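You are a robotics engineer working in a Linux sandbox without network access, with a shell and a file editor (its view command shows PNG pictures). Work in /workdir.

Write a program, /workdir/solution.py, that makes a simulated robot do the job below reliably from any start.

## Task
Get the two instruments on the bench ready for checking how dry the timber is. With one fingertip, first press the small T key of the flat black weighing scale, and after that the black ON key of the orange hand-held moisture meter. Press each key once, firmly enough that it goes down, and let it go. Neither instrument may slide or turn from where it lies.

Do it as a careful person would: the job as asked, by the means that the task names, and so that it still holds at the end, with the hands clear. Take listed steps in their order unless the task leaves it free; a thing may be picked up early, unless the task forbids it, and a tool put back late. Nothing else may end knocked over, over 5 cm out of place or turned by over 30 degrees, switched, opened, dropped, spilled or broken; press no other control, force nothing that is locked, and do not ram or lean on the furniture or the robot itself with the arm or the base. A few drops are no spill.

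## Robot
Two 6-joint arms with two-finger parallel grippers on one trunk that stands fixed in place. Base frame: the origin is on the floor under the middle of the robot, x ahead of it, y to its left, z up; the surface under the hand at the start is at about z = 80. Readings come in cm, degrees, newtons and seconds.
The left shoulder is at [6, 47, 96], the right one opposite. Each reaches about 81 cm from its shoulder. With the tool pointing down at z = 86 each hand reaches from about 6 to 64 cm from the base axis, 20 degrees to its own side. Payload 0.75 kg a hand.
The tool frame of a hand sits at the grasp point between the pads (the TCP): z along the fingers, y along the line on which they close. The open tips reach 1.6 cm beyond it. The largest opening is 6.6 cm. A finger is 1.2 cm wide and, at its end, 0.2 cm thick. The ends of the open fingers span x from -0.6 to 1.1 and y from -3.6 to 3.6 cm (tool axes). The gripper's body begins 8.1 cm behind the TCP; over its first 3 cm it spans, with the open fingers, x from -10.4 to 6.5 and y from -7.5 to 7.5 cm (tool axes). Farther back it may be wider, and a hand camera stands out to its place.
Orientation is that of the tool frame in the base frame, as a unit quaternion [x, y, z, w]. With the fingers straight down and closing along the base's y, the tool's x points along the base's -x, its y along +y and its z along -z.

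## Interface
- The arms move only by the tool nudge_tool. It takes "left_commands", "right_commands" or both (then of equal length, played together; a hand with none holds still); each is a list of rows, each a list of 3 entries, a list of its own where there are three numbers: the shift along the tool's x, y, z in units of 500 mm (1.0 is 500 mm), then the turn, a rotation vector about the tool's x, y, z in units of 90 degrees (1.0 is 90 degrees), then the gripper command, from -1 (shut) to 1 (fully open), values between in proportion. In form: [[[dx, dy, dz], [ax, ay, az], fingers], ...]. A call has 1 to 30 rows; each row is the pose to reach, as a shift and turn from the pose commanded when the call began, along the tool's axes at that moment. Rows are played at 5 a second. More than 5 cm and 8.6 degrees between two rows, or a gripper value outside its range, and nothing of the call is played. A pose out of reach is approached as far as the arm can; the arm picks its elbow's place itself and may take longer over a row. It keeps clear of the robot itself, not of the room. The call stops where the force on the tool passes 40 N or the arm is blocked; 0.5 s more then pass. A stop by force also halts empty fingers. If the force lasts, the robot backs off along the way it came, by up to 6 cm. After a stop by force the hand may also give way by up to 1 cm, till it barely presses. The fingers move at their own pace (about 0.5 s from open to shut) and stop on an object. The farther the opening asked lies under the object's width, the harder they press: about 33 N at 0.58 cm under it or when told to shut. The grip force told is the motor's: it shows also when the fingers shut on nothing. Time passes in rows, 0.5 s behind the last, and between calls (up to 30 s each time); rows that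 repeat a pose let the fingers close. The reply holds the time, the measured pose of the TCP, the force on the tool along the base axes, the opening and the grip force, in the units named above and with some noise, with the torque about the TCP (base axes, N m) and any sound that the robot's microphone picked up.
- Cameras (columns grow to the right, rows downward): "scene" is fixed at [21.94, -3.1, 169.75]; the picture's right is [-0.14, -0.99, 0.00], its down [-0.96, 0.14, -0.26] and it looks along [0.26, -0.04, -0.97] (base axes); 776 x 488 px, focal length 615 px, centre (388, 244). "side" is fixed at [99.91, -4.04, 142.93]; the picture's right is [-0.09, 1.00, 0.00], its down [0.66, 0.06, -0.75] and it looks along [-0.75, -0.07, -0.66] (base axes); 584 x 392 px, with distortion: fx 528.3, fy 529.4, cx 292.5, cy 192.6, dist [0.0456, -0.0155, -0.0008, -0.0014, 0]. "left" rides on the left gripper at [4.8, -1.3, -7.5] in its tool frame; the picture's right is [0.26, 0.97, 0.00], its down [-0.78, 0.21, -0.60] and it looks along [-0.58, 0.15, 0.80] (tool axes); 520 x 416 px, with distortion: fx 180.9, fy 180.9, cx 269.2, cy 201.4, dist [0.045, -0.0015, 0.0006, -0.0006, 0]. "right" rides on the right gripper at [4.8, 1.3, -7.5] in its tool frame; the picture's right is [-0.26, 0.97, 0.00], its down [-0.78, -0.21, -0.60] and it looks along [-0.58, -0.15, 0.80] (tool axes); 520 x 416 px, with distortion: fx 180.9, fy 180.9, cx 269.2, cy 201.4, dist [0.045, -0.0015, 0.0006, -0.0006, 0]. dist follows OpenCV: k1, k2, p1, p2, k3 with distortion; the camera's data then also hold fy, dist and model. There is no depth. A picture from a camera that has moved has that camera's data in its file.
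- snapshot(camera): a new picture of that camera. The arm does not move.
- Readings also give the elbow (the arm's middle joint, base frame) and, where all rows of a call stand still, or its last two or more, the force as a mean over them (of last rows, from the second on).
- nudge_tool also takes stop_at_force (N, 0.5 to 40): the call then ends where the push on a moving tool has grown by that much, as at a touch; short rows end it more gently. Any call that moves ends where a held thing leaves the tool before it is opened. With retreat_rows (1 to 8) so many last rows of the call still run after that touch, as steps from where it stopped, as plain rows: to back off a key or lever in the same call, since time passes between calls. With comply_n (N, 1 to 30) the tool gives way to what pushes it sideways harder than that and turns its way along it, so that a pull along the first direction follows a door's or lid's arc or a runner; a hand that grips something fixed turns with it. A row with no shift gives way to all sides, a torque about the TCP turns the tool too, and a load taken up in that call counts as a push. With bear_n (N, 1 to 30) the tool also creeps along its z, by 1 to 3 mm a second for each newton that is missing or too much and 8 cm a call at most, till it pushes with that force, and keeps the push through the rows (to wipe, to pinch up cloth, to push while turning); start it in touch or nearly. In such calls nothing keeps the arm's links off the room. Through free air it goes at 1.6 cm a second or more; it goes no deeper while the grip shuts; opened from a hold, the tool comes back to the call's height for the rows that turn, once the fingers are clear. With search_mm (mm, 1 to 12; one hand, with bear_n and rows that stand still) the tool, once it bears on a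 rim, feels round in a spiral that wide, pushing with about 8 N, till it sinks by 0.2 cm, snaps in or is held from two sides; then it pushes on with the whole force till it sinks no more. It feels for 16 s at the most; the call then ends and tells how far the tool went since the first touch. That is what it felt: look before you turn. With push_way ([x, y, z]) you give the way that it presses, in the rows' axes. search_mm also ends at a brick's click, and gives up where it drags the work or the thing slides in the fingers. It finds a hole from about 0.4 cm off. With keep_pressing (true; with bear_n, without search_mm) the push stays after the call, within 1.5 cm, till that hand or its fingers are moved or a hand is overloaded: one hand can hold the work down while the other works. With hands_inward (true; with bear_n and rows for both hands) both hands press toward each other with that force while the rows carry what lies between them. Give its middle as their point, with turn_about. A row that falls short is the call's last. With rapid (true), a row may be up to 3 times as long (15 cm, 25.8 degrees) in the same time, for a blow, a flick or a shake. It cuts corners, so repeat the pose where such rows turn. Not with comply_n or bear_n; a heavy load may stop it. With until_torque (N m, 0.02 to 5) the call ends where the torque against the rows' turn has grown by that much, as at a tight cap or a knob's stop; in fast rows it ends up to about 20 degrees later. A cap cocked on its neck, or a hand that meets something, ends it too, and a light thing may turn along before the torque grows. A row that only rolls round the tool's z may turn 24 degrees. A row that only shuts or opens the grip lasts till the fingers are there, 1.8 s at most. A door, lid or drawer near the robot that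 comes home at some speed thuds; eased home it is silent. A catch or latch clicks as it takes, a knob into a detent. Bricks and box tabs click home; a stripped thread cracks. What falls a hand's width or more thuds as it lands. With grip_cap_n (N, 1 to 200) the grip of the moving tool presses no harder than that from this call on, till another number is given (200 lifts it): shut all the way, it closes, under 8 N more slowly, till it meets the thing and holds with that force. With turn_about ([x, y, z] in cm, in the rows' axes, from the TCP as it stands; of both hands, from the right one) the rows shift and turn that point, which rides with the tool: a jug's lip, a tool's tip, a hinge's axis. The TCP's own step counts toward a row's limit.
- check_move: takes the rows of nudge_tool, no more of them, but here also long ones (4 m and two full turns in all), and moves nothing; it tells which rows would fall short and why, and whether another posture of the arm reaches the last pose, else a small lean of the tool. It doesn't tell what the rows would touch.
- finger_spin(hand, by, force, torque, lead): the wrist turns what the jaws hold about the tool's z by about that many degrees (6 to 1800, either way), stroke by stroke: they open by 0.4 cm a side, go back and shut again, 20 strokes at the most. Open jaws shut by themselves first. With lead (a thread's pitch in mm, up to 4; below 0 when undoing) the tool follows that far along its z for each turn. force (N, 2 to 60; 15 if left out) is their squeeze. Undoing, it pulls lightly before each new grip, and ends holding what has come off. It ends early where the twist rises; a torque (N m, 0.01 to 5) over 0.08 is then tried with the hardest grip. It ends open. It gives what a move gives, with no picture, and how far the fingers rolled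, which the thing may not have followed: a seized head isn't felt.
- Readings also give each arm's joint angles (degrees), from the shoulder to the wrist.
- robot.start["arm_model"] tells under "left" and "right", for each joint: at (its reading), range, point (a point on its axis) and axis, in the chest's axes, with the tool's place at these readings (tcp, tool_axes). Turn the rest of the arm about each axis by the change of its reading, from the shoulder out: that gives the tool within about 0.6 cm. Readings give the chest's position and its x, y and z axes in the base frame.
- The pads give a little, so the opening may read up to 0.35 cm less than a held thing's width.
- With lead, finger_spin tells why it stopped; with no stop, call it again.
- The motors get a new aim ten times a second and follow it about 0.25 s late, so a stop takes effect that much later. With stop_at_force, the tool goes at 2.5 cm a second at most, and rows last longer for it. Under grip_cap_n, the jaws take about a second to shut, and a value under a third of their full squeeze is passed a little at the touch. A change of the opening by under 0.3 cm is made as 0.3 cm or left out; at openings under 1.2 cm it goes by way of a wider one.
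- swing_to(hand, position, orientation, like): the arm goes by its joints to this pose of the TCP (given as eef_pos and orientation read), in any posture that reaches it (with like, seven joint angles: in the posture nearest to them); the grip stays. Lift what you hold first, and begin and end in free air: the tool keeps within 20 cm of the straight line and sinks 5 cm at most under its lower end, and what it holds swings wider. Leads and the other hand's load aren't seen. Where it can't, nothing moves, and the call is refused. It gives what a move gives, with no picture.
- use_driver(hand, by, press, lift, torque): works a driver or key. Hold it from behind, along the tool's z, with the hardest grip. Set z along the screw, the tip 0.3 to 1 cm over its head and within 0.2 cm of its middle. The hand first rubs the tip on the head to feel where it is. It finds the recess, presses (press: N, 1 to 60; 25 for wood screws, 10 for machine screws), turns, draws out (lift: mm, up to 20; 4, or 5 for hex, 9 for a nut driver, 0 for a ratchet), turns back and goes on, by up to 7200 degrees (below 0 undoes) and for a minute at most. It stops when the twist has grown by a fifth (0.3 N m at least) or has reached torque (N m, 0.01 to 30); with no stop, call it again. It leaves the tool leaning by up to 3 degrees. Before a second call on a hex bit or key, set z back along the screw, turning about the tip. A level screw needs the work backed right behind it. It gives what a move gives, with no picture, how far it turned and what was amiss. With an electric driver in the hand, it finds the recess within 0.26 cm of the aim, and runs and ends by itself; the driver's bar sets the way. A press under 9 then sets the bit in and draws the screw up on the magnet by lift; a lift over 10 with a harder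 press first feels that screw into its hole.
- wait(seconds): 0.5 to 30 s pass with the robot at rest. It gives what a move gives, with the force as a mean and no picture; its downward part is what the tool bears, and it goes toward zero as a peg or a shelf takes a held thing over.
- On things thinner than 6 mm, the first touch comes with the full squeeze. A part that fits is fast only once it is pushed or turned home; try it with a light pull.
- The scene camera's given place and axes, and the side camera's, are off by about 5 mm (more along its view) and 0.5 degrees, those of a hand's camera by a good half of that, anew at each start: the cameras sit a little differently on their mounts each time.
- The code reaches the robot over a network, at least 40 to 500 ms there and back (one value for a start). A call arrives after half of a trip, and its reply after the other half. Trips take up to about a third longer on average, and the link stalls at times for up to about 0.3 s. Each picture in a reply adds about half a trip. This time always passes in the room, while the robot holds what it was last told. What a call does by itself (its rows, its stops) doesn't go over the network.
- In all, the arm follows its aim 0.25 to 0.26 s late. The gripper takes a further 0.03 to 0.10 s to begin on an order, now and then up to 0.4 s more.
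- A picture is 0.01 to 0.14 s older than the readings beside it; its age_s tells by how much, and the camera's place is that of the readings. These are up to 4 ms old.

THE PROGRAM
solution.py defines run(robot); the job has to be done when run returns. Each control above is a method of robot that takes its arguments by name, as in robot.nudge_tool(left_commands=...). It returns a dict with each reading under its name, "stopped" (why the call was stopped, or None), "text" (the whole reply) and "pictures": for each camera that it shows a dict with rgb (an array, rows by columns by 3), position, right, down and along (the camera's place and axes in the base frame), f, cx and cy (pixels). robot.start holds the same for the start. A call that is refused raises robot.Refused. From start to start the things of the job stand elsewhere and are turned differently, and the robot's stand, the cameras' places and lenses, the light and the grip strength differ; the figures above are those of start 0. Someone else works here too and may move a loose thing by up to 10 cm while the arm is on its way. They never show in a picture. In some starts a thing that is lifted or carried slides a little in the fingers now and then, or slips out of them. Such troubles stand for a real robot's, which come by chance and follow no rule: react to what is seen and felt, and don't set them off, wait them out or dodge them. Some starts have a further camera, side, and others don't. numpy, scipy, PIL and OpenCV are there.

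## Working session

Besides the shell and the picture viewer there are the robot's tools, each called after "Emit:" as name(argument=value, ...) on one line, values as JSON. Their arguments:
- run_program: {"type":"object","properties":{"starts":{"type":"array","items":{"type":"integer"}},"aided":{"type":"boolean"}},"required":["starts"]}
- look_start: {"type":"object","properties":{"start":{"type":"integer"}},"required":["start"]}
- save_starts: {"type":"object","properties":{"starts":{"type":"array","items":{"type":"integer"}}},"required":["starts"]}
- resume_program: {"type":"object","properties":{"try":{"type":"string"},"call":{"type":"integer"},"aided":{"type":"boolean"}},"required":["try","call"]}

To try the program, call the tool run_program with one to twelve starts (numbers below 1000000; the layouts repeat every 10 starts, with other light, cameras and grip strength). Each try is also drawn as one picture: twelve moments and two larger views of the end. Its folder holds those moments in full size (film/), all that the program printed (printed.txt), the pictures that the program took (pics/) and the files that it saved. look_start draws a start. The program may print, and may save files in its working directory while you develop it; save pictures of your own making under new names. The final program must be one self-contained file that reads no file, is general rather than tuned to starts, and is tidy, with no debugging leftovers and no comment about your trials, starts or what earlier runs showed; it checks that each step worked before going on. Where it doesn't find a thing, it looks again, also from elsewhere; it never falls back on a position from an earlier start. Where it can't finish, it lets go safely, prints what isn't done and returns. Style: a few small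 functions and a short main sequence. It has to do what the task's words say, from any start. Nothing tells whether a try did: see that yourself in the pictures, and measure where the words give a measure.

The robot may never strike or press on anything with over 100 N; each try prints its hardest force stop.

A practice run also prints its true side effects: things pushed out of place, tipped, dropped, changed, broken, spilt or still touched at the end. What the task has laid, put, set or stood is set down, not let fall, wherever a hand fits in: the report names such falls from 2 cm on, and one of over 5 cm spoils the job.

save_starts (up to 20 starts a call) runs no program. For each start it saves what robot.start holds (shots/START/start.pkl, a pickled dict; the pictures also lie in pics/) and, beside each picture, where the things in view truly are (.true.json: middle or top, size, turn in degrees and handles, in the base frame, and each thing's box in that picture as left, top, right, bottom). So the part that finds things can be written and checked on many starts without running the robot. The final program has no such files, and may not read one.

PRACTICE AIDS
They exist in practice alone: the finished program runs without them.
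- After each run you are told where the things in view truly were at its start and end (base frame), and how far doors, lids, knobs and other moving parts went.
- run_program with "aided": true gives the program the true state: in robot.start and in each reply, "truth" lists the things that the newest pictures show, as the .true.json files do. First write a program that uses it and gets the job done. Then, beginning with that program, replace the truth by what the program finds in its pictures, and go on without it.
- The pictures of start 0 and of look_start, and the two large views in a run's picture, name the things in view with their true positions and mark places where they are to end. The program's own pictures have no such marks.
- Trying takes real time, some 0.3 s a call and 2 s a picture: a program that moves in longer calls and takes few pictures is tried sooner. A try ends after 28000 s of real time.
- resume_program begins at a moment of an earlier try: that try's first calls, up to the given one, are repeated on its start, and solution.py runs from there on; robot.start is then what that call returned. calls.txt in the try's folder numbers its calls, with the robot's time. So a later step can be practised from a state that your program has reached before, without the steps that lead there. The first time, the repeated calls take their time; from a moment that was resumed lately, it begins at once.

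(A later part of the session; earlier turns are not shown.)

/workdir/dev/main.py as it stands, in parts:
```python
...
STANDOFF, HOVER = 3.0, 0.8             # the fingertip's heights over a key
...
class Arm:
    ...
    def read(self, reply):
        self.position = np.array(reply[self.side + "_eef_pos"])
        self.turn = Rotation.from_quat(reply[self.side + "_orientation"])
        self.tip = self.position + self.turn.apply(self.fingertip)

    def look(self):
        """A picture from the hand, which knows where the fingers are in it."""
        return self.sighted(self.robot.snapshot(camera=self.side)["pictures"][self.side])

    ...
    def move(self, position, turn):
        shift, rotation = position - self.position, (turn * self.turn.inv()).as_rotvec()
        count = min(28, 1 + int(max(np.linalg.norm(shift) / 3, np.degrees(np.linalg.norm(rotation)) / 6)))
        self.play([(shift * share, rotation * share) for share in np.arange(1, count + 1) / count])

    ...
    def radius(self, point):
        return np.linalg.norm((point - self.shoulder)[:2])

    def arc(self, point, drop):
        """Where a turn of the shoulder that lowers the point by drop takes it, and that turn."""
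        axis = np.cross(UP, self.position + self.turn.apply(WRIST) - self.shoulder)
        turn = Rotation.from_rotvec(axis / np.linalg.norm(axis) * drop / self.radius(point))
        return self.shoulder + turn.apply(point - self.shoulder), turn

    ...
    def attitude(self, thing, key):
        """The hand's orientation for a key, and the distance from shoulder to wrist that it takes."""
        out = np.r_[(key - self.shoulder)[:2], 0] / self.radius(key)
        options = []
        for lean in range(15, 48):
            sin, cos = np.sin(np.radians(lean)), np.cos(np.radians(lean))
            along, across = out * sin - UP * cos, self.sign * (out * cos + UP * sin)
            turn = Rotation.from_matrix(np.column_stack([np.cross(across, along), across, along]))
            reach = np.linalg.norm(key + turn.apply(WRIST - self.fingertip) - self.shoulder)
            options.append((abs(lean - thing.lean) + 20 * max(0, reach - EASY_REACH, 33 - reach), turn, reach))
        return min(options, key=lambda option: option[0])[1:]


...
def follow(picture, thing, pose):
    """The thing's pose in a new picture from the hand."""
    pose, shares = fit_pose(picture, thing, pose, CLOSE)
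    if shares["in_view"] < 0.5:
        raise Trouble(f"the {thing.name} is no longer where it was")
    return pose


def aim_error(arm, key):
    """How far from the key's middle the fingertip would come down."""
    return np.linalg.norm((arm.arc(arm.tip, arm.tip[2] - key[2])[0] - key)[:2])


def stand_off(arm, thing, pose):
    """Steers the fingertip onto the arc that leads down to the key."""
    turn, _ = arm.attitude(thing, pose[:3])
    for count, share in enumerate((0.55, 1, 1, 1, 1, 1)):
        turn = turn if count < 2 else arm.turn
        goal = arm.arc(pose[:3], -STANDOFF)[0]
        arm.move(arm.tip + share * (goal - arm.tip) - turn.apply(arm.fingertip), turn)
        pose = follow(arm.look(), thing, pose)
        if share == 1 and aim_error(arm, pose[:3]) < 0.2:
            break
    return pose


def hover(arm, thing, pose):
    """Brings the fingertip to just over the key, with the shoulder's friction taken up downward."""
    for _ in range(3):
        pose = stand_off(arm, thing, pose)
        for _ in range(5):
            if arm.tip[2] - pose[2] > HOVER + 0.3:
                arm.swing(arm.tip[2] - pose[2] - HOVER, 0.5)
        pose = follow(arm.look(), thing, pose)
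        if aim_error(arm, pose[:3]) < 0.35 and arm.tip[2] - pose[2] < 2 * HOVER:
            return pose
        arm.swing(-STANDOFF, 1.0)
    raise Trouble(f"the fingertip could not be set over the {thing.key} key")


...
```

View /workdir/runs/007_start8/film.png

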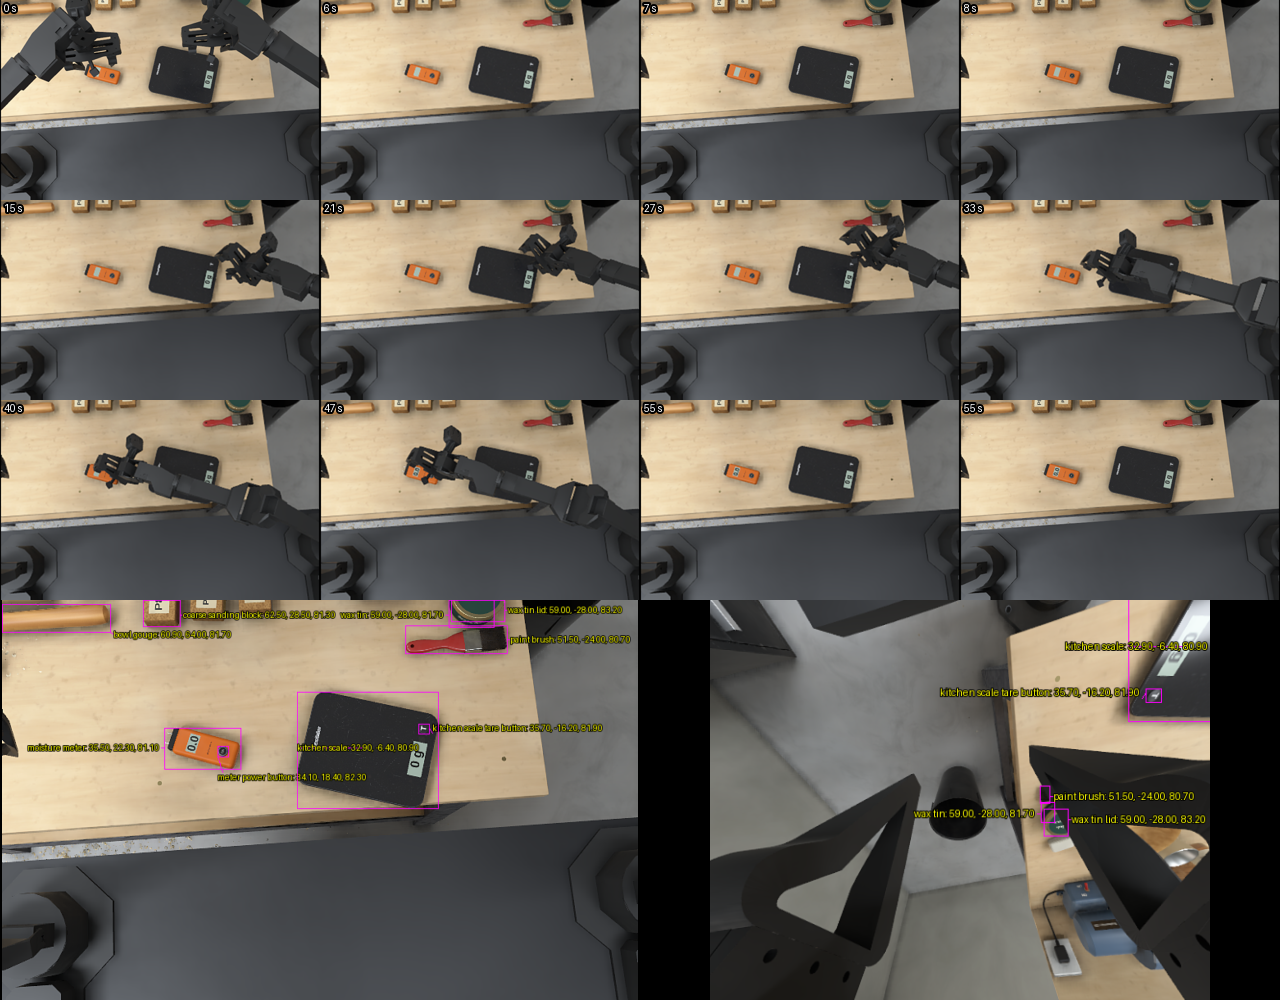

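```bash
cd /workdir && for s in 0 3; do grep -v "fit\[" runs/007_start$s/steps.txt | grep -v aim | tail -n +3 | cut -c1-200; echo; done; grep "fit\[" runs/007_start3/steps.txt | cut -c1-170
```

```text
 11.9 r move<survey n=14 p [ 47.5  -28.93  94.26] F [-11.9  -6.3   0.1] |F| 13 w 6.60 J [3.6, 116.2, 25.4]  [(-0.0, [56.5, -23.6]), (-0.0, [46.0, 8.2])]
 13.7 r move<stand_off n=4 p [ 54.   -25.97  90.79] F [-13.4  -5.7   0.6] |F| 15 w 6.60 J [18.6, 102.2, 24.4]  [(-0.0, [56.5, -23.6]), (-0.0, [46.0, 8.2])]
 15.3 r move<stand_off n=4 p [ 59.26 -23.59  87.83] F [-14.9  -8.5   0.9] |F| 17 w 6.60 J [30.7, 88.6, 25.4]  [(-0.0, [56.5, -23.6]), (-0.0, [46.0, 8.2])]
 17.3 r swing<hover n=6 p [ 58.92 -23.61  85.44] F [-12.1  -6.1   1.6] |F| 14 w 6.60 J [33.2, 88.3, 25.5]  [(-0.0, [56.5, -23.6]), (-0.0, [46.0, 8.2])]
 19.6 r swing<push n=8 p [ 58.87 -23.51  84.57] F [-18.3  -9.   17.7] |F| 27 w 6.57 J [34.3, 87.9, 25.5]  [(0.2, [56.5, -23.6]), (-0.0, [46.0, 8.2])]
 23.0 r swing<rise n=13 p [ 59.79 -23.07  92.99] F [ 7.5  4.6 -5.8] |F| 11 w 6.60 J [26.0, 87.9, 25.7]  [(-0.0, [56.5, -23.6]), (-0.0, [46.0, 8.2])]
 24.8 r move<survey n=6 p [ 48.17 -29.03  93.41] F [13.3  6.8 -0.6] |F| 15 w 6.60 J [5.1, 116.6, 22.4]  [(-0.0, [56.5, -23.6]), (-0.0, [46.0, 8.2])]
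 27.8 r move<survey n=10 p [41.01 -4.34 93.09] F [ -8.4 -11.    2.1] |F| 14 w 6.60 J [18.4, 103.8, 10.6]  [(-0.0, [56.5, -23.6]), (-0.0, [46.0, 8.2])]
 29.6 r move<stand_off n=4 p [44.81  3.   90.52] F [-11.8 -14.5   0.8] |F| 19 w 6.60 J [34.6, 80.7, 19.4]  [(-0.0, [56.5, -23.6]), (-0.0, [46.0, 8.2])]
 31.2 r move<stand_off n=4 p [48.18  8.42 88.3 ] F [-14.5 -19.7   0.4] |F| 24 w 6.60 J [49.7, 56.5, 28.9]  [(-0.0, [56.5, -23.6]), (-0.0, [46.0, 8.2])]
 32.4 r move<stand_off n=2 p [47.84  8.7  88.3 ] F [-12.5 -19.8   0.9] |F| 23 w 6.60 J [49.8, 56.3, 29.0]  [(-0.0, [56.5, -23.6]), (-0.0, [46.0, 8.2])]
 34.4 r swing<hover n=6 p [47.59  8.56 86.19] F [-8.4 -9.3  3.7] |F| 13 w 6.60 J [51.7, 56.0, 29.5]  [(-0.0, [56.5, -23.6]), (-0.0, [46.0, 8.2])]
 37.0 r swing<push n=9 p [47.67  8.68 85.11] F [-11.5 -17.7  10.1] |F| 23 w 6.50 J [53.0, 55.5, 28.9]  [(-0.0, [56.5, -23.6]), (0.15, [46.1, 8.4])]
 40.8 r swing<rise n=15 p [48.09  9.19 93.1 ] F [ 3.7  3.3 -7.9] |F| 9 w 6.60 J [46.4, 55.3, 29.7]  [(-0.0, [56.5, -23.6]), (-0.0, [46.1, 8.4])]
 42.8 r move<survey n=7 p [41.27 -3.98 92.55] F [10.9 13.6 -3.4] |F| 18 w 6.60 J [19.6, 103.1, 10.4]  [(-0.0, [56.5, -23.6]), (-0.0, [46.1, 8.4])]
 47.0 r move<park n=16 p [ 30.06 -45.48 105.75] F [ 3.5  1.1 -6.8] |F| 8 w 6.60 J [-22.5, 113.0, 89.3]  [(-0.0, [56.5, -23.6]), (-0.0, [46.1, 8.4])]

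 11.8 r move<survey n=11 p [ 27.47 -18.1   94.72] F [ 0.4 -0.8  6.5] |F| 7 w 6.60 J [-9.0, 125.9, 39.3]  [(-0.0, [28.0, -16.6]), (-0.0, [37.7, 4.1])]
 13.8 r move<stand_off n=3 p [ 28.94 -16.28  90.44] F [-8.2 -8.4  0.4] |F| 12 w 6.60 J [0.7, 123.6, 34.5]  [(-0.0, [28.0, -16.6]), (-0.0, [37.7, 4.1])]
 15.6 r move<stand_off n=3 p [ 30.66 -14.22  87.77] F [-7.2 -9.7  2.9] |F| 12 w 6.60 J [8.0, 120.2, 30.1]  [(-0.0, [28.0, -16.6]), (-0.0, [37.7, 4.1])]
 17.9 r swing<hover n=6 p [ 30.6  -14.55  85.32] F [-7.6 -9.4  1. ] |F| 12 w 6.60 J [11.5, 120.2, 29.4]  [(-0.0, [28.0, -16.6]), (-0.0, [37.7, 4.1])]
 20.1 r swing<hover n=5 p [ 30.86 -14.15  87.22] F [  0.4  -1.2 -10.9] |F| 11 w 6.60 J [9.0, 120.0, 29.6]  [(-0.0, [28.0, -16.6]), (-0.0, [37.7, 4.1])]
 21.2 r move<stand_off n=2 p [ 30.78 -13.84  87.92] F [ 7.5 12.2 -3.7] |F| 15 w 6.60 J [8.0, 120.1, 29.2]  [(-0.0, [28.0, -16.6]), (-0.0, [37.7, 4.1])]
 22.7 r move<stand_off n=2 p [ 30.57 -14.26  87.76] F [ 8.6 11.8 -4.3] |F| 15 w 6.60 J [7.6, 120.9, 29.1]  [(-0.0, [28.0, -16.6]), (-0.0, [37.7, 4.1])]
 25.1 r swing<hover n=6 p [ 30.45 -14.61  86.44] F [-0.2  0.6  4.7] |F| 5 w 6.60 J [9.4, 121.0, 29.2]  [(-0.0, [28.0, -16.6]), (-0.0, [37.7, 4.1])]
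 26.6 r swing<hover n=4 p [ 30.18 -14.84  85.17] F [ 0.7 -0.8  3.4] |F| 4 w 6.60 J [11.2, 121.0, 29.2]  [(-0.0, [28.0, -16.6]), (-0.0, [37.7, 4.1])]
 28.9 r swing<push n=6 p [ 30.1  -15.03  84.28] F [ -8.3 -10.2  16.3] |F| 21 w 6.53 J [12.5, 120.9, 29.2]  [(0.2, [28.0, -16.6]), (-0.0, [37.7, 4.1])]
 32.1 r swing<rise n=11 p [ 30.98 -13.86  92.61] F [ 6.4  6.5 -3.5] |F| 10 w 6.60 J [0.8, 121.0, 29.5]  [(-0.0, [28.0, -16.6]), (-0.0, [37.7, 4.1])]
 33.5 r move<survey n=3 p [ 27.97 -17.95  94.57] F [ 9.9 10.2 -3. ] |F| 15 w 6.60 J [-7.8, 124.6, 40.1]  [(-0.0, [28.0, -16.6]), (-0.0, [37.7, 4.1])]
 36.7 r move<survey n=9 p [34.74  1.55 95.34] F [-10.1 -17.   -4. ] |F| 20 w 6.60 J [26.5, 76.4, 52.0]  [(-0.0, [28.0, -16.6]), (-0.0, [37.7, 4.1])]
 38.6 r move<stand_off n=3 p [37.33  4.18 91.37] F [-11.9 -20.   -3.6] |F| 24 w 6.60 J [37.2, 65.4, 54.2]  [(-0.0, [28.0, -16.6]), (-0.0, [37.7, 4.1])]
 40.4 r move<stand_off n=3 p [39.79  6.17 87.95] F [-15.4 -22.8  -1.5] |F| 28 w 6.60 J [46.6, 54.7, 56.1]  [(-0.0, [28.0, -16.6]), (-0.0, [37.7, 4.1])]
 42.7 r swing<hover n=6 p [39.67  5.91 85.69] F [-14.6 -21.8   1. ] |F| 26 w 6.60 J [48.8, 54.4, 56.2]  [(-0.0, [28.0, -16.6]), (-0.0, [37.7, 4.1])]
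 45.4 r swing<push n=8 p [39.79  5.94 84.82] F [ -7.5 -11.6  11.7] |F| 18 w 6.58 J [50.1, 53.5, 56.5]  [(-0.0, [28.0, -16.6]), (0.15, [37.7, 4.2])]
 49.1 r swing<rise n=13 p [40.17  6.51 92.66] F [-2.3 -1.5 -7.8] |F| 8 w 6.60 J [42.8, 53.8, 56.8]  [(-0.0, [28.0, -16.6]), (-0.0, [37.8, 4.2])]
 50.7 r move<survey n=4 p [35.7   1.65 95.  ] F [12.3 19.9  1.8] |F| 23 w 6.60 J [27.9, 74.8, 52.3]  [(-0.0, [28.0, -16.6]), (-0.0, [37.8, 4.2])]
 55.8 r move<park n=18 p [ 29.92 -45.05 105.83] F [ 5.2  2.  -4.3] |F| 7 w 6.60 J [-22.6, 113.0, 89.7]  [(-0.0, [28.0, -16.6]), (-0.0, [37.8, 4.2])]

        fit[4] T pose [ 27.82 -16.54  82.19] yaw 271.6 tilt [0.1 0.1] d [0.25 0.09 0.09] tip-key  1.00 1.00 0.76 1.00
        fit[6] ON pose [37.37  4.28 82.76] yaw 125.6 tilt [0.1 0.2] d [-0.07  0.09  0.36] tip-key  1.00 1.00 0.38 1.00
        fit[9] T pose [ 28.31 -17.11  81.72] yaw 269.8 tilt [-0.6  1.2] d [ 0.41  0.3  -0.46] tip-key [-2.55 -2.95 10.1 ] 1.00 1.00 0.63 0.99
        fit[12] T pose [ 28.16 -17.11  81.76] yaw 269.8 tilt [-0.5  1.1] d [-0.15 -0.    0.03] tip-key [-1.1  -1.14  5.91] 1.00 1.00 0.61 1.00
        fit[15] T pose [ 28.03 -17.03  81.8 ] yaw 269.8 tilt [-0.4  1.1] d [-0.12  0.08  0.04] tip-key [0.75 0.86 3.18] 1.00 1.00 0.57 1.00
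        fit[18] T pose [ 28.05 -17.08  81.85] yaw 269.6 tilt [-0.3  1. ] d [ 0.02 -0.05  0.05] tip-key [0.6  0.47 0.81] 0.42 1.00 0.63 1.00
        fit[22] T pose [ 28.03 -17.04  81.82] yaw 269.8 tilt [-0.4  1.2] d [-0.02  0.04 -0.03] tip-key [0.92 1.27 3.26] 1.00 1.00 0.68 1.00
        fit[25] T pose [ 28.03 -17.05  81.77] yaw 269.8 tilt [-0.4  1.2] d [ 0.   -0.01 -0.05] tip-key [0.71 0.84 3.17] 1.00 1.00 0.54 0.98
        fit[29] T pose [ 28.09 -17.1   81.84] yaw 269.7 tilt [-0.4  1. ] d [ 0.06 -0.06  0.07] tip-key [0.14 0.18 0.69] 0.12 1.00 0.52 1.00
        fit[33] T pose [ 28.1  -17.13  81.85] yaw 269.7 tilt [-0.4  0.9] d [ 0.01 -0.02  0.01] tip-key [ 0.01 -0.03 -0.15] 0.00 1.00 0.50 0.99
        fit[36] T pose [ 28.27 -17.12  81.68] yaw 269.8 tilt [-0.6  1.1] d [ 0.35  0.11 -0.16] tip-key [-2.12 -2.75 10.04] 1.00 1.00 0.62 0.98
        fit[39] ON pose [37.92  3.39 82.15] yaw 124.0 tilt [-0.   1.5] d [ 0.59  0.29 -0.61] tip-key [-4.78 -3.82 10.25] 1.00 1.00 0.44 1.00
        fit[42] ON pose [37.8   3.52 82.19] yaw 123.7 tilt [0.2 1.5] d [-0.12  0.13  0.04] tip-key [-2.13 -1.38  6.32] 1.00 1.00 0.40 1.00
        fit[45] ON pose [37.7   3.72 82.15] yaw 123.7 tilt [-0.3  1.4] d [-0.1   0.2  -0.04] tip-key [0.41 0.39 2.97] 0.72 1.00 0.76 1.00
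        fit[48] ON pose [37.67  3.75 82.2 ] yaw 123.6 tilt [-0.7  0.9] d [-0.03  0.03  0.05] tip-key [0.26 0.02 0.75] 0.64 1.00 0.68 1.00
        fit[52] ON pose [37.74  3.79 82.21] yaw 123.6 tilt [-0.7  0.6] d [0.07 0.05 0.  ] tip-key [ 0.31 -0.03 -0.1 ] 0.58 1.00 0.64 1.00
        fit[55] ON pose [37.97  3.51 82.08] yaw 124.0 tilt [0.3 1.3] d [ 0.38  0.04 -0.12] tip-key [-3.88 -3.83  9.97] 1.00 1.00 0.44 1.00
```

```bash
cd /workdir && python3 - <<'E'
s=open('dev/main.py').read()
old=s[s.index('def stand_off'):s.index('def hover')]
new='''def stand_off(arm, thing, pose):
    """Steers the fingertip onto the arc that leads down to the key. It arrives from beyond the key:
    the elbow's friction then holds against the press, which would else push the fingertip outward."""
    turn, _ = arm.attitude(thing, pose[:3])
    for share in (0.55, 1):
        goal = arm.arc(pose[:3], -STANDOFF)[0] + 1.0 * arm.outward(pose[:3])
        arm.move(arm.tip + share * (goal - arm.tip) - turn.apply(arm.fingertip), turn)
        pose = follow(arm.look(), thing, pose)
    for _ in range(5):
        arm.move(arm.position + arm.arc(pose[:3], -STANDOFF)[0] - arm.tip, arm.turn)
        pose = follow(arm.look(), thing, pose)
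        if aim_error(arm, pose[:3]) < 0.2:
            break
    return pose


'''
s=s.replace(old,new)
s=s.replace('''    def arc(self, point, drop):''','''    def outward(self, point):
        return np.r_[(point - self.shoulder)[:2], 0] / self.radius(point)

    def arc(self, point, drop):''')
s=s.replace("out = np.r_[(key - self.shoulder)[:2], 0] / self.radius(key)","out = self.outward(key)")
open('dev/main.py','w').write(s)
E
cat dev/main.py dev/spy.py > solution.py && python3 -c "import solution"
cat > dev/rep.py <<'E'
import sys,pickle,glob,numpy as np
np.set_printoptions(precision=2,suppress=True,linewidth=200)
for run in sorted(glob.glob('runs/%s_*'%sys.argv[1])):
    print(run)
    L=open(run+'/steps.txt').read().split('\n')
    for i,l in enumerate(L):
        if any(k in l for k in sys.argv[2:]): print('  ',l[:int(190)].replace('swing<','').replace('move<',''))
E
```

```text
(no output)
```

Emit:
run_program(starts=[0,8,3,9], aided=true)

```text
start 0: the program ran to its end; ended at 56 s after 44 calls; force stops 0; side effects: none; picture: runs/008_start0/film.png
truly, at the start (base frame, cm): kitchen scale tare button middle [56.5, -23.6, 81.9], slid to -0.0 (shut 0.0, open 0.2); meter power button middle [46.0, 8.2, 82.3], slid to -0.0 (shut 0.0, open 0.2); kitchen scale middle [51.0, -15.0, 80.9], turned 0.0 degrees; moisture meter middle [44.0, 4.6, 81.1], turned -119.0 degrees; paint brush middle [56.5, -34.0, 80.7], turned -88.0 degrees; medium sanding block middle [67.9, 10.0, 81.3], turned -5.0 degrees; coarse sanding block middle [67.5, 18.5, 81.3], turned -3.0 degrees; wax tin lid middle [64.0, -38.0, 83.2], turned -90.0 degrees; wax tin middle [64.0, -38.0, 81.7], turned -90.0 degrees; fine sanding block middle [68.3, 1.5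, 81.3], turned -1.0 degrees; oak bowl middle [73.0, -22.0, 82.9], turned -90.0 degrees
truly, at the end (base frame, cm): kitchen scale tare button middle [56.5, -23.6, 81.9], slid to -0.0 (shut 0.0, open 0.2); meter power button middle [46.1, 8.3, 82.3], slid to -0.0 (shut 0.0, open 0.2); kitchen scale middle [51.0, -15.0, 80.9], turned 0.0 degrees; moisture meter middle [44.1, 4.7, 81.1], turned -119.0 degrees; paint brush middle [56.5, -34.0, 80.7], turned -88.0 degrees; wax tin lid middle [64.0, -38.0, 83.2], turned -90.0 degrees; parting tool middle [58.2, 67.0, 81.7], turned 89.0 degrees; wax tin middle [64.0, -38.0, 81.7], turned -90.0 degrees; bowl gouge middle [65.8, 54.0, 81.7], turned 91.0 degrees
truly, parts that move: kitchen scale tare button slides from 0 (shut) to 2 (open) mm: -0 at the start, -0 to 2 on the way, -0 at the end; meter power button slides from 0 (shut) to 2 (open) mm: -0 at the start, -0 to 1.5 on the way, -0 at the end
T key: 12 N, 0.11 cm from its middle, 0.24 cm down
True
ON key: 9 N, 0.19 cm from its middle, 0.37 cm down
True
digits True

start 8: the program ran to its end; ended at 45 s after 29 calls; force stops 1, the hardest at 40 N; side effects: none; picture: runs/008_start8/film.png
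truly, at the start (base frame, cm): kitchen scale tare button middle [35.7, -16.2, 81.9], slid to -0.0 (shut 0.0, open 0.2); meter power button middle [34.0, 18.2, 82.3], slid to -0.0 (shut 0.0, open 0.2); kitchen scale middle [32.9, -6.4, 80.9], turned -17.0 degrees; moisture meter middle [35.4, 22.1, 81.1], turned 71.0 degrees; paint brush middle [51.5, -24.0, 80.7], turned -88.0 degrees; wax tin lid middle [59.0, -28.0, 83.2], turned -90.0 degrees; wax tin middle [59.0, -28.0, 81.7], turned -90.0 degrees; oak bowl middle [68.0, -12.0, 82.9], turned -90.0 degrees; medium sanding block middle [62.9, 20.0, 81.3], turned -5.0 degrees; fine sanding block middle [63.3, 11.5, 81.3], turned -1.0 degrees; coarse sanding block middle [62.5, 28.5, 81.3], turned -3.0 degrees
truly, at the end (base frame, cm): kitchen scale tare button middle [35.7, -16.2, 81.9], slid to -0.0 (shut 0.0, open 0.2); meter power button middle [34.0, 18.1, 82.3], slid to -0.0 (shut 0.0, open 0.2); kitchen scale middle [32.9, -6.4, 80.9], turned -17.0 degrees; moisture meter middle [35.4, 22.0, 81.1], turned 71.0 degrees; medium sanding block middle [62.9, 20.0, 81.3], turned -5.0 degrees; coarse sanding block middle [62.5, 28.5, 81.3], turned -3.0 degrees; fine sanding block middle [63.3, 11.5, 81.3], turned -1.0 degrees; wax stick middle [71.5, 28.0, 81.0], turned -82.0 degrees; felt buffer middle [73.5, 16.0, 82.4], turned -90.0 degrees; bowl gouge middle [60.9, 64.0, 81.7], turned 91.0 degrees; parting tool middle [53.2, 77.0, 81.7], turned 89.0 degrees
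truly, parts that move: kitchen scale tare button slides from 0 (shut) to 2 (open) mm: -0 at the start, -0 to 2 on the way, -0 at the end; meter power button slides from 0 (shut) to 2 (open) mm: -0 at the start, -0 to -0 on the way, -0 at the end
T key: 12 N, 0.08 cm from its middle, 0.23 cm down
True
^^^^^^^^^^^^^^^^^^^^^^^^^^^^^^^^^^^^^^^^^^^
  File "solution.py", line 312, in move
    self.play([(shift * share, rotation * share) for share in np.arange(1, count + 1) / count])
    ~~~~~~~~~^^^^^^^^^^^^^^^^^^^^^^^^^^^^^^^^^^^^^^^^^^^^^^^^^^^^^^^^^^^^^^^^^^^^^^^^^^^^^^^^^^
  File "solution.py", line 307, in play
    raise Trouble(f"the {self.side} arm was stopped ({reply['stopped']})")
<run_path>.Trouble: the right arm was stopped (stopped in row 2 (right hand): the force on the tool passed its limit at 40 N (the readings are from after the stop); the commanded pose is now the measured one)

start 3: the program ran to its end; ended at 60 s after 44 calls; force stops 0; side effects: none; picture: runs/008_start3/film.png
truly, at the start (base frame, cm): kitchen scale tare button middle [28.0, -16.6, 81.9], slid to -0.0 (shut 0.0, open 0.2); meter power button middle [37.7, 4.1, 82.3], slid to -0.0 (shut 0.0, open 0.2); kitchen scale middle [36.5, -10.9, 80.9], turned -89.0 degrees; moisture meter middle [35.2, 7.5, 81.1], turned 126.0 degrees; paint brush middle [51.5, -29.0, 80.7], turned -88.0 degrees; fine sanding block middle [63.3, 6.5, 81.3], turned -1.0 degrees; medium sanding block middle [62.9, 15.0, 81.3], turned -5.0 degrees; wax tin lid middle [59.0, -33.0, 83.2], turned -90.0 degrees; wax tin middle [59.0, -33.0, 81.7], turned -90.0 degrees; coarse sanding block middle [62.5, 23.5, 81.3], turned -3.0 degrees; felt buffer middle [73.5, 11.0, 82.4], turned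 -90.0 degrees; oak bowl middle [68.0, -17.0, 82.9], turned -90.0 degrees; wax stick middle [71.5, 23.0, 81.0], turned -82.0 degrees; felt wax block middle [70.0, -32.5, 81.1]
truly, at the end (base frame, cm): kitchen scale tare button middle [28.0, -16.6, 81.9], slid to -0.0 (shut 0.0, open 0.2); meter power button middle [37.7, 4.1, 82.3], slid to -0.0 (shut 0.0, open 0.2); kitchen scale middle [36.5, -10.9, 80.9], turned -89.0 degrees; moisture meter middle [35.3, 7.5, 81.1], turned 126.0 degrees; paint brush middle [51.5, -29.0, 80.7], turned -88.0 degrees; wax tin lid middle [59.0, -33.0, 83.2], turned -90.0 degrees; wax tin middle [59.0, -33.0, 81.7], turned -90.0 degrees; bowl gouge middle [60.8, 59.0, 81.7], turned 91.0 degrees; parting tool middle [53.1, 72.0, 81.7], turned 89.0 degrees
truly, parts that move: kitchen scale tare button slides from 0 (shut) to 2 (open) mm: -0 at the start, -0 to 2 on the way, -0 at the end; meter power button slides from 0 (shut) to 2 (open) mm: -0 at the start, -0 to 1.5 on the way, -0 at the end
T key: 13 N, 0.07 cm from its middle, 0.16 cm down
True
ON key: 10 N, 0.20 cm from its middle, 0.12 cm down
True
digits True

start 9: the program ran to its end; ended at 74 s after 43 calls; force stops 0; side effects: none; picture: runs/008_start9/film.png
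truly, at the start (base frame, cm): kitchen scale tare button middle [51.5, -23.6, 81.9], slid to -0.0 (shut 0.0, open 0.2); meter power button middle [38.3, 11.6, 82.3], slid to -0.0 (shut 0.0, open 0.2); kitchen scale middle [46.0, -15.0, 80.9], turned 0.0 degrees; moisture meter middle [34.3, 10.6, 81.1], turned -165.0 degrees; paint brush middle [51.5, -34.0, 80.7], turned -88.0 degrees; wax tin lid middle [59.0, -38.0, 83.2], turned -90.0 degrees; wax tin middle [59.0, -38.0, 81.7], turned -90.0 degrees; oak bowl middle [68.0, -22.0, 82.9], turned -90.0 degrees; medium sanding block middle [62.9, 10.0, 81.3], turned -5.0 degrees; felt wax block middle [70.0, -37.5, 81.1]; coarse sanding block middle [62.5, 18.5, 81.3], turned -3.0 degrees; fine sanding block middle [63.3, 1.5, 81.3], turned -1.0 degrees; wax stick middle [71.5, 18.0, 81.0], turned -82.0 degrees
truly, at the end (base frame, cm): kitchen scale tare button middle [51.5, -23.6, 81.9], slid to -0.0 (shut 0.0, open 0.2); meter power button middle [38.4, 11.8, 82.3], slid to -0.0 (shut 0.0, open 0.2); kitchen scale middle [46.0, -15.0, 80.9], turned 0.0 degrees; moisture meter middle [34.3, 10.8, 81.1], turned -165.0 degrees; paint brush middle [51.5, -34.0, 80.7], turned -88.0 degrees; wax tin lid middle [59.0, -38.0, 83.2], turned -90.0 degrees; parting tool middle [53.2, 67.0, 81.7], turned 89.0 degrees; wax tin middle [59.0, -38.0, 81.7], turned -90.0 degrees; bowl gouge middle [60.8, 54.0, 81.7], turned 91.0 degrees; skew scraper middle [66.8, 57.0, 81.8], turned 88.0 degrees
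truly, parts that move: kitchen scale tare button slides from 0 (shut) to 2 (open) mm: -0 at the start, -0 to 2 on the way, -0 at the end; meter power button slides from 0 (shut) to 2 (open) mm: -0 at the start, -0 to 1.5 on the way, -0 at the end
T key: 12 N, 0.15 cm from its middle, 0.21 cm down
True
ON key: 9 N, 0.18 cm from its middle, 0.18 cm down
True
digits True
```

```bash
cd /workdir && tail -12 runs/008_start8/steps.txt | cut -c1-200; for s in 0 3 9; do echo; tac runs/008_start$s/steps.txt | awk '/fit.*T pose/{exit} {print}' | tac | grep -v "fit\[" | tail -n +3 | head -n -2 | cut -c1-115,135-170; done
```

```text
 28.4 r swing<push n=6 p [ 37.47 -14.69  85.04] F [-12.5 -12.6  17.4] |F| 25 w 6.55 J [15.3, 119.4, 15.0]  [(0.2, [35.7, -16.2]), (-0.0, [34.0, 18.2])]
 32.1 r swing<rise n=11 p [ 38.3  -13.88  93.06] F [ 8.7  9.3 -6.4] |F| 14 w 6.60 J [5.2, 119.4, 15.0]  [(-0.0, [35.7, -16.2]), (-0.0, [34.0, 18.2])]
        fit[29] T pose [ 35.67 -16.    82.1 ] yaw 342.0 tilt [ 0.7 -0.5] d [ 0.03  0.01 -0.01] tip-key [ 0.02 -0.08 -0.23] 0.21 0.74 0.31 1.00
 34.0 r move<survey n=5 p [ 29.65 -21.41  93.71] F [ 9.8 10.  -3.4] |F| 14 w 6.60 J [-14.6, 138.3, 20.5]  [(-0.0, [35.7, -16.2]), (-0.0, [34.0, 18.2])]
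        fit[32] T pose [ 35.81 -16.12  82.02] yaw 342.1 tilt [ 1.1 -0.1] d [ 0.1   0.09 -0.09] tip-key [-7.73 -6.45  8.32] 1.00 1.00 0.33 1.00
 38.2 r move<survey n=12 p [33.46 10.63 92.38] F [ -9.4 -18.6  -0.6] |F| 21 w 6.60 J [33.6, 79.4, 19.7]  [(-0.0, [35.7, -16.2]), (-0.0, [34.0, 18.2])]
        fit[35] ON pose [34.02 18.16 82.76] yaw 69.3 tilt [1.1 1.3] d [ 0.18 -0.57  0.53] tip-key [-1.31 -8.53  5.94] 1.00 1.00 0.52 1.00
 40.4 r move<stand_off n=3 p [34.66 16.11 90.69] F [-10.9 -25.3  -0.2] |F| 28 w 6.60 J [46.3, 59.3, 27.3]  [(-0.0, [35.7, -16.2]), (-0.0, [34.0, 18.2])]
        fit[38] ON pose [33.95 18.33 82.69] yaw 69.4 tilt [1.  1.2] d [-0.07  0.17 -0.07] tip-key [-0.07 -3.23  4.33] 1.00 1.00 0.12 1.00
 42.4 r move<stand_off n=3 p [35.4  20.79 89.27] F [-14.4 -34.8  -1.4] |F| 38 w 6.60 J [62.6, 30.4, 40.2]  [(-0.0, [35.7, -16.2]), (-0.0, [34.0, 18.2])]
        fit[41] ON pose [33.83 18.39 82.66] yaw 69.2 tilt [0.9 1.2] d [-0.12  0.05 -0.03] tip-key [0.79 1.38 2.94] 0.75 1.00 0.14 1.00
 44.4 r move<stand_off n=2 p [34.74 19.8  86.57] F [-11.2 -21.9  -1.4] |F| 25 w 6.60 J [60.7, 38.3, 36.4] stopped in row 2 (right hand): the force on the tool passed its limit at 40 N (the readings ar

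 36.1 r move<stand_off n=4 p [48.55  9.42 88.18] F [-16.  -21.5   0.9] |F| 27 w 6.60 J [52.6, 51.1, 31.6]  [(-0.0, .0, [46.0, 8.2])]
 37.3 r move<stand_off n=2 p [47.84  8.51 85.72] F [18.5 23.3 -4.8] |F| 30 w 6.60 J [52.5, 55.2, 29.8]  [(-0.0, [56 [46.0, 8.2])]
        aim 0.21
 38.5 r move<stand_off n=2 p [47.83  8.53 87.99] F [ 3.2  2.7 -7.8] |F| 9 w 6.60 J [50.9, 53.6, 33.2]  [(-0.0, [56.[46.0, 8.2])]
        aim 0.21
 39.7 r move<stand_off n=2 p [48.02  8.73 88.78] F [-2.8 -4.7 -7.3] |F| 9 w 6.60 J [51.0, 52.1, 34.3]  [(-0.0, [56.[46.0, 8.2])]
        aim 0.09
 41.9 r swing<hover n=7 p [47.86  8.89 88.78] F [ -8.5 -12.3   2.7] |F| 15 w 6.60 J [51.0, 52.1, 34.1]  [(-0.0, [56 [46.0, 8.2])]
 43.8 r swing<hover n=7 p [47.73  8.6  86.05] F [ -8.7 -12.8   4. ] |F| 16 w 6.60 J [53.3, 52.1, 34.1]  [(-0.0, [56 [46.0, 8.2])]
        aim 0.11
 46.4 r swing<push n=9 p [47.8   8.66 85.07] F [-13.4 -17.7  11. ] |F| 25 w 6.53 J [54.5, 51.5, 33.8]  [(-0.0, [56.[46.1, 8.3])]
 50.2 r swing<rise n=15 p [48.18  9.18 93.  ] F [ 1.1 -1.6 -8.1] |F| 8 w 6.60 J [47.9, 51.3, 34.8]  [(-0.0, [56.5, .1, 8.3])]

 36.6 r move<stand_off n=3 p [40.24  6.94 87.94] F [-16.3 -23.6  -0.9] |F| 29 w 6.60 J [49.0, 50.3, 57.9]  [(-0.0, .0, [37.7, 4.1])]
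 38.1 r move<stand_off n=2 p [39.75  6.12 86.04] F [15.8 25.1 -0.5] |F| 30 w 6.60 J [48.9, 53.7, 56.5]  [(-0.0, [28 [37.7, 4.1])]
        aim 0.23
 39.6 r move<stand_off n=2 p [39.7   6.   87.37] F [-1.  -3.1 -8.4] |F| 9 w 6.60 J [48.2, 52.3, 59.1]  [(-0.0, [28.[37.7, 4.1])]
        aim 0.30
 41.1 r move<stand_off n=2 p [39.86  6.37 88.61] F [-4.2 -7.5 -6.1] |F| 11 w 6.60 J [48.3, 49.9, 60.8]  [(-0.0, [28 [37.7, 4.1])]
        aim 0.13
 43.7 r swing<hover n=7 p [39.77  6.52 87.76] F [-15.  -24.5  -1.4] |F| 29 w 6.60 J [49.6, 48.8, 61.4]  [(-0.0, [28 [37.7, 4.1])]
 45.6 r swing<hover n=6 p [39.67  6.32 86.06] F [-0.7  0.1  5. ] |F| 5 w 6.60 J [51.0, 49.1, 61.0]  [(-0.0, [28.0, .7, 4.1])]
 46.7 r swing<hover n=2 p [39.64  6.27 85.73] F [3.8 5.2 5.3] |F| 8 w 6.60 J [51.2, 49.4, 60.8]  [(-0.0, [28.0, -16 4.1])]
        aim 0.19
 49.4 r swing<push n=8 p [39.61  6.15 84.72] F [-12.9 -21.2  13.7] |F| 28 w 6.60 J [52.4, 48.9, 61.0]  [(-0.0, [28.[37.7, 4.1])]
 53.1 r swing<rise n=13 p [39.91  6.78 91.7 ] F [ 1.3  0.3 -7.1] |F| 7 w 6.60 J [45.7, 49.5, 60.9]  [(-0.0, [28.0, .7, 4.1])]

 46.4 r move<stand_off n=4 p [40.39 13.61 88.56] F [-16.1 -25.6  -0.3] |F| 30 w 6.60 J [51.3, 51.4, 35.6]  [(-0.0, .0, [38.3, 11.6])]
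 48.4 r move<stand_off n=2 p [39.96 12.8  86.43] F [12.7 25.5 -1.5] |F| 29 w 6.60 J [51.3, 54.8, 34.0]  [(-0.0, [51 [38.3, 11.6])]
        aim 0.28
 50.4 r move<stand_off n=2 p [39.86 12.57 87.48] F [-1.  -2.3 -8.4] |F| 9 w 6.60 J [50.4, 54.1, 36.4]  [(-0.0, [51.[38.3, 11.6])]
        aim 0.28
 52.5 r move<stand_off n=2 p [40.11 12.99 89.08] F [-2.8 -6.5 -7. ] |F| 10 w 6.60 J [50.4, 51.2, 38.9]  [(-0.0, [51 [38.3, 11.6])]
        aim 0.16
 55.5 r swing<hover n=7 p [40.21 13.02 89.08] F [-11.4 -20.5   0.5] |F| 23 w 6.60 J [50.7, 50.6, 39.3]  [(-0.0, [51 [38.3, 11.6])]
 57.8 r swing<hover n=7 p [39.91 12.86 86.36] F [-12.7 -21.2   0.9] |F| 25 w 6.60 J [53.0, 50.5, 39.2]  [(-0.0, [51 [38.3, 11.6])]
        aim 0.15
 61.2 r swing<push n=9 p [39.98 12.9  85.3 ] F [ -7.  -12.5  13.9] |F| 20 w 6.54 J [54.3, 49.8, 39.2]  [(-0.0, [51.[38.3, 11.8])]
 65.7 r swing<rise n=14 p [40.2  13.58 93.15] F [ 4.8  8.7 -5.7] |F| 11 w 6.60 J [47.9, 49.7, 39.6]  [(-0.0, [51.5,8.4, 11.8])]
```

```bash
cd /workdir && cat > dev/jt.py <<'E'
import sys,pickle,numpy as np
from scipy.spatial.transform import Rotation as Rot
np.set_printoptions(precision=2,suppress=True,linewidth=200)
def table(run,last=99):
    L=pickle.load(open(run+'/log.pkl','rb'))
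    names=[l.split() for l in open(run+'/steps.txt') if not l.startswith('        ') and l.strip()]
    M=[r for t,r in L if t=='move'];out=[]
    for n,r in zip(names,M):
        h={'l':'left','r':'right'}[n[1]];sg=1 if h=='right' else -1
        p=np.array(r[h+'_eef_pos']);R=Rot.from_quat(r[h+'_orientation']);S=np.array([6,-47*sg,96.]);E=np.array(r[h+'_elbow']);W=p+R.apply([0,0,-20])
        v=np.cross([0,0,1],W-S);v/=np.linalg.norm(v);u=np.cross(v,[0,0,1])
        F=np.array(r.get(h+'_mean force',r[h+'_wrist_force']));T=np.array(r[h+'_torque'])
        tq=lambda c,a:(T+np.cross((p-c)/100,F))@a
        tip=p+R.apply([.32,-sg*3.53,1.6]);J=r[h+'_joint angles']
        m=[t['centre'][:2] for t in r.get('truth') or [] if t['name']=='meter power button']
        out.append('%-18s yaw %5.1f sh %5.1f el %5.1f wr %5.1f | J %6.1f %5.1f %5.1f %5.1f | dist %.2f lat %.2f z %.2f |F| %.0f %s'%(n[2],tq(S,np.array([0,0,1.])),tq(S,v),tq(E,v),tq(W,v),J[0],J[1],J[3],J[5],np.linalg.norm(tip-S),np.arctan2(*(tip-S)[1::-1])*np.hypot(*(tip-S)[:2]),tip[2],np.linalg.norm(F),m))
    print(run);print('\n'.join(out[-last:]))
if __name__=='__main__':
    for run in sys.argv[2:]: table(run,int(sys.argv[1]))
E
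python3 dev/jt.py 12 runs/008_start0 runs/008_start9; python3 dev/jt.py 18 runs/007_start3;python3 dev/jt.py 7 runs/007_start8
```

```text
runs/008_start0
move<survey        yaw   0.3 sh  -0.3 el   4.0 wr   2.1 | J   49.7  18.7 102.4  12.9 | dist 54.47 lat 47.84 z 89.57 |F| 15 [[46.0, 8.2]]
move<stand_off     yaw  -1.0 sh   0.5 el   4.3 wr   2.2 | J   51.7  35.8  78.3  20.9 | dist 63.21 lat 57.02 z 86.92 |F| 18 [[46.0, 8.2]]
move<stand_off     yaw  -0.1 sh   1.1 el   5.0 wr   3.4 | J   52.9  52.6  51.1  31.6 | dist 70.22 lat 64.38 z 84.56 |F| 27 [[46.0, 8.2]]
move<stand_off     yaw  -0.5 sh   0.6 el  -4.7 wr  -3.4 | J   52.9  52.5  55.2  29.8 | dist 69.38 lat 63.21 z 82.16 |F| 30 [[46.0, 8.2]]
move<stand_off     yaw  -0.6 sh   4.8 el   2.1 wr   0.1 | J   52.9  50.9  53.6  33.2 | dist 68.97 lat 63.23 z 84.43 |F| 9 [[46.0, 8.2]]
move<stand_off     yaw  -0.4 sh   5.1 el   3.9 wr   1.4 | J   52.9  51.0  52.1  34.3 | dist 69.13 lat 63.47 z 85.21 |F| 9 [[46.0, 8.2]]
swing<hover        yaw  -0.4 sh  -0.6 el   2.3 wr   2.1 | J   53.0  51.0  52.1  34.1 | dist 69.18 lat 63.75 z 85.21 |F| 15 [[46.0, 8.2]]
swing<hover        yaw  -0.5 sh  -0.9 el   2.3 wr   2.2 | J   53.0  53.3  52.1  34.1 | dist 69.20 lat 63.26 z 82.54 |F| 16 [[46.0, 8.2]]
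swing<push         yaw   0.1 sh  -5.4 el   0.5 wr   1.8 | J   52.9  54.5  51.5  33.8 | dist 69.46 lat 63.31 z 81.57 |F| 25 [[46.1, 8.3]]
swing<rise         yaw  -1.3 sh   5.3 el   3.3 wr   0.9 | J   53.0  47.9  51.3  34.8 | dist 69.27 lat 64.22 z 89.35 |F| 8 [[46.1, 8.3]]
move<survey        yaw  -0.3 sh   1.8 el  -3.3 wr  -1.5 | J   49.4  20.4 101.2  12.5 | dist 55.19 lat 48.66 z 88.94 |F| 18 [[46.1, 8.3]]
move<park          yaw   0.2 sh   2.0 el   1.8 wr  -0.8 | J    2.7 -23.2 113.2  89.9 | dist 24.77 lat -1.71 z 104.22 |F| 9 [[46.1, 8.3]]
runs/008_start9
move<survey        yaw  -0.8 sh   0.3 el   4.7 wr   2.0 | J   61.6  21.1 100.3  11.3 | dist 55.90 lat 59.47 z 88.97 |F| 17 [[38.3, 11.6]]
move<stand_off     yaw   0.5 sh   1.0 el   5.5 wr   2.9 | J   60.9  36.8  75.3  25.7 | dist 63.07 lat 66.72 z 86.77 |F| 22 [[38.3, 11.6]]
move<stand_off     yaw   0.9 sh   2.1 el   6.3 wr   4.2 | J   60.4  51.3  51.4  35.6 | dist 68.99 lat 72.16 z 85.02 |F| 30 [[38.3, 11.6]]
move<stand_off     yaw   1.0 sh  -1.2 el  -5.7 wr  -3.7 | J   60.4  51.3  54.8  34.0 | dist 68.35 lat 71.06 z 82.94 |F| 29 [[38.3, 11.6]]
move<stand_off     yaw  -0.2 sh   5.6 el   3.7 wr   1.1 | J   60.4  50.4  54.1  36.4 | dist 67.86 lat 70.71 z 84.01 |F| 9 [[38.3, 11.6]]
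move<stand_off     yaw  -0.5 sh   4.9 el   4.0 wr   1.6 | J   60.4  50.4  51.2  38.9 | dist 68.11 lat 71.24 z 85.60 |F| 10 [[38.3, 11.6]]
swing<hover        yaw  -0.2 sh   1.4 el   5.0 wr   3.7 | J   60.4  50.7  50.6  39.3 | dist 68.17 lat 71.23 z 85.60 |F| 23 [[38.3, 11.6]]
swing<hover        yaw   0.5 sh   1.5 el   5.0 wr   3.5 | J   60.5  53.0  50.5  39.2 | dist 68.22 lat 70.97 z 82.95 |F| 25 [[38.3, 11.6]]
swing<push         yaw  -0.0 sh  -7.3 el  -1.6 wr   1.4 | J   60.4  54.3  49.8  39.2 | dist 68.46 lat 70.97 z 81.91 |F| 20 [[38.3, 11.8]]
swing<rise         yaw   0.1 sh   3.3 el   0.3 wr  -1.0 | J   60.5  47.9  49.7  39.6 | dist 68.38 lat 72.26 z 89.57 |F| 11 [[38.4, 11.8]]
move<survey        yaw  -0.3 sh   0.7 el  -4.7 wr  -2.3 | J   60.8  20.8  97.5  18.8 | dist 55.10 lat 58.26 z 89.55 |F| 20 [[38.4, 11.8]]
move<park          yaw   0.5 sh   1.8 el   1.4 wr  -1.0 | J    2.2 -22.1 112.9  89.6 | dist 25.05 lat -1.73 z 103.91 |F| 9 [[38.4, 11.8]]
runs/007_start3
move<stand_off     yaw  -0.1 sh   0.3 el   4.1 wr   2.5 | J   52.9   8.0 120.2  30.1 | dist 39.88 lat 35.81 z 84.98 |F| 12 [[37.7, 4.1]]
swing<hover        yaw   0.2 sh   0.6 el   4.1 wr   1.9 | J   52.9  11.5 120.2  29.4 | dist 40.18 lat 35.26 z 82.66 |F| 12 [[37.7, 4.1]]
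swing<hover        yaw  -0.5 sh   4.1 el   3.2 wr   0.5 | J   53.0   9.0 120.0  29.6 | dist 40.19 lat 35.84 z 84.44 |F| 11 [[37.7, 4.1]]
move<stand_off     yaw   0.6 sh   0.8 el  -3.7 wr  -1.9 | J   52.9   8.0 120.1  29.2 | dist 40.26 lat 36.31 z 85.08 |F| 15 [[37.7, 4.1]]
move<stand_off     yaw   0.1 sh   0.6 el  -4.1 wr  -2.4 | J   52.8   7.6 120.9  29.1 | dist 39.85 lat 35.78 z 84.93 |F| 15 [[37.7, 4.1]]
swing<hover        yaw   0.2 sh  -2.2 el  -1.8 wr  -0.6 | J   52.9   9.4 121.0  29.2 | dist 39.78 lat 35.24 z 83.71 |F| 5 [[37.7, 4.1]]
swing<hover        yaw  -0.4 sh  -1.6 el  -1.2 wr  -0.4 | J   52.9  11.2 121.0  29.2 | dist 39.75 lat 34.94 z 82.53 |F| 4 [[37.7, 4.1]]
swing<push         yaw   0.2 sh  -5.0 el   0.7 wr   1.6 | J   52.8  12.5 120.9  29.2 | dist 39.80 lat 34.66 z 81.71 |F| 21 [[37.7, 4.1]]
swing<rise         yaw  -0.5 sh   1.4 el  -1.6 wr  -1.0 | J   52.8   0.8 121.0  29.5 | dist 39.71 lat 36.52 z 89.51 |F| 10 [[37.7, 4.1]]
move<survey        yaw  -0.6 sh   0.5 el  -3.9 wr  -2.8 | J   52.7  -7.8 124.6  40.1 | dist 34.07 lat 31.50 z 91.71 |F| 15 [[37.7, 4.1]]
move<survey        yaw   0.0 sh   2.0 el   6.0 wr   3.5 | J   59.5  26.5  76.4  52.0 | dist 54.02 lat 56.24 z 92.40 |F| 20 [[37.7, 4.1]]
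move<stand_off     yaw  -0.1 sh   2.8 el   6.7 wr   4.2 | J   58.6  37.2  65.4  54.2 | dist 57.89 lat 58.98 z 88.51 |F| 24 [[37.7, 4.1]]
move<stand_off     yaw   0.4 sh   2.7 el   6.8 wr   4.8 | J   57.5  46.6  54.7  56.1 | dist 61.33 lat 60.95 z 85.12 |F| 28 [[37.7, 4.1]]
swing<hover        yaw   0.4 sh   2.0 el   6.3 wr   4.7 | J   57.4  48.8  54.4  56.2 | dist 61.38 lat 60.53 z 82.95 |F| 26 [[37.7, 4.1]]
swing<push         yaw   0.1 sh  -5.6 el  -0.5 wr   2.0 | J   57.4  50.1  53.5  56.5 | dist 61.62 lat 60.49 z 82.11 |F| 18 [[37.7, 4.2]]
swing<rise         yaw   0.7 sh   4.6 el   3.1 wr   0.7 | J   57.4  42.8  53.8  56.8 | dist 61.38 lat 61.50 z 89.65 |F| 8 [[37.8, 4.2]]
move<survey        yaw  -0.1 sh  -0.8 el  -6.0 wr  -3.9 | J   58.8  27.9  74.8  52.3 | dist 54.63 lat 56.07 z 92.06 |F| 23 [[37.8, 4.2]]
move<park          yaw   0.3 sh   1.2 el  -0.2 wr  -1.5 | J    2.8 -22.6 113.0  89.7 | dist 25.00 lat -1.52 z 104.09 |F| 7 [[37.8, 4.2]]
runs/007_start8
move<stand_off     yaw   0.0 sh   1.1 el   5.5 wr   3.2 | J   65.3  45.0  61.8  26.5 | dist 68.03 lat 77.49 z 86.94 |F| 26 [[34.0, 18.2]]
move<stand_off     yaw   0.5 sh   1.7 el   5.2 wr   4.1 | J   66.5  58.0  39.1  36.3 | dist 72.34 lat 83.50 z 85.73 |F| 31 [[34.0, 18.2]]
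swing<hover        yaw   0.0 sh   1.9 el   5.2 wr   3.9 | J   66.6  59.7  39.2  35.9 | dist 72.41 lat 83.27 z 83.57 |F| 31 [[34.0, 18.2]]
swing<push         yaw  -0.2 sh  -5.7 el  -1.1 wr   1.1 | J   66.6  61.4  38.0  35.9 | dist 72.72 lat 83.35 z 82.39 |F| 21 [[34.1, 18.4]]
swing<rise         yaw  -0.1 sh   1.4 el  -2.4 wr  -2.7 | J   66.6  55.6  37.9  36.5 | dist 72.58 lat 84.52 z 89.69 |F| 26 [[34.1, 18.4]]
move<survey        yaw  -0.0 sh   1.2 el  -4.5 wr  -2.8 | J   64.3  37.7  71.7  23.2 | dist 65.23 lat 73.77 z 89.01 |F| 25 [[34.1, 18.4]]
move<park          yaw   0.1 sh   1.8 el   1.5 wr  -0.9 | J    1.2 -22.3 113.5  89.3 | dist 24.85 lat -1.91 z 103.68 |F| 8 [[34.1, 18.4]]
```

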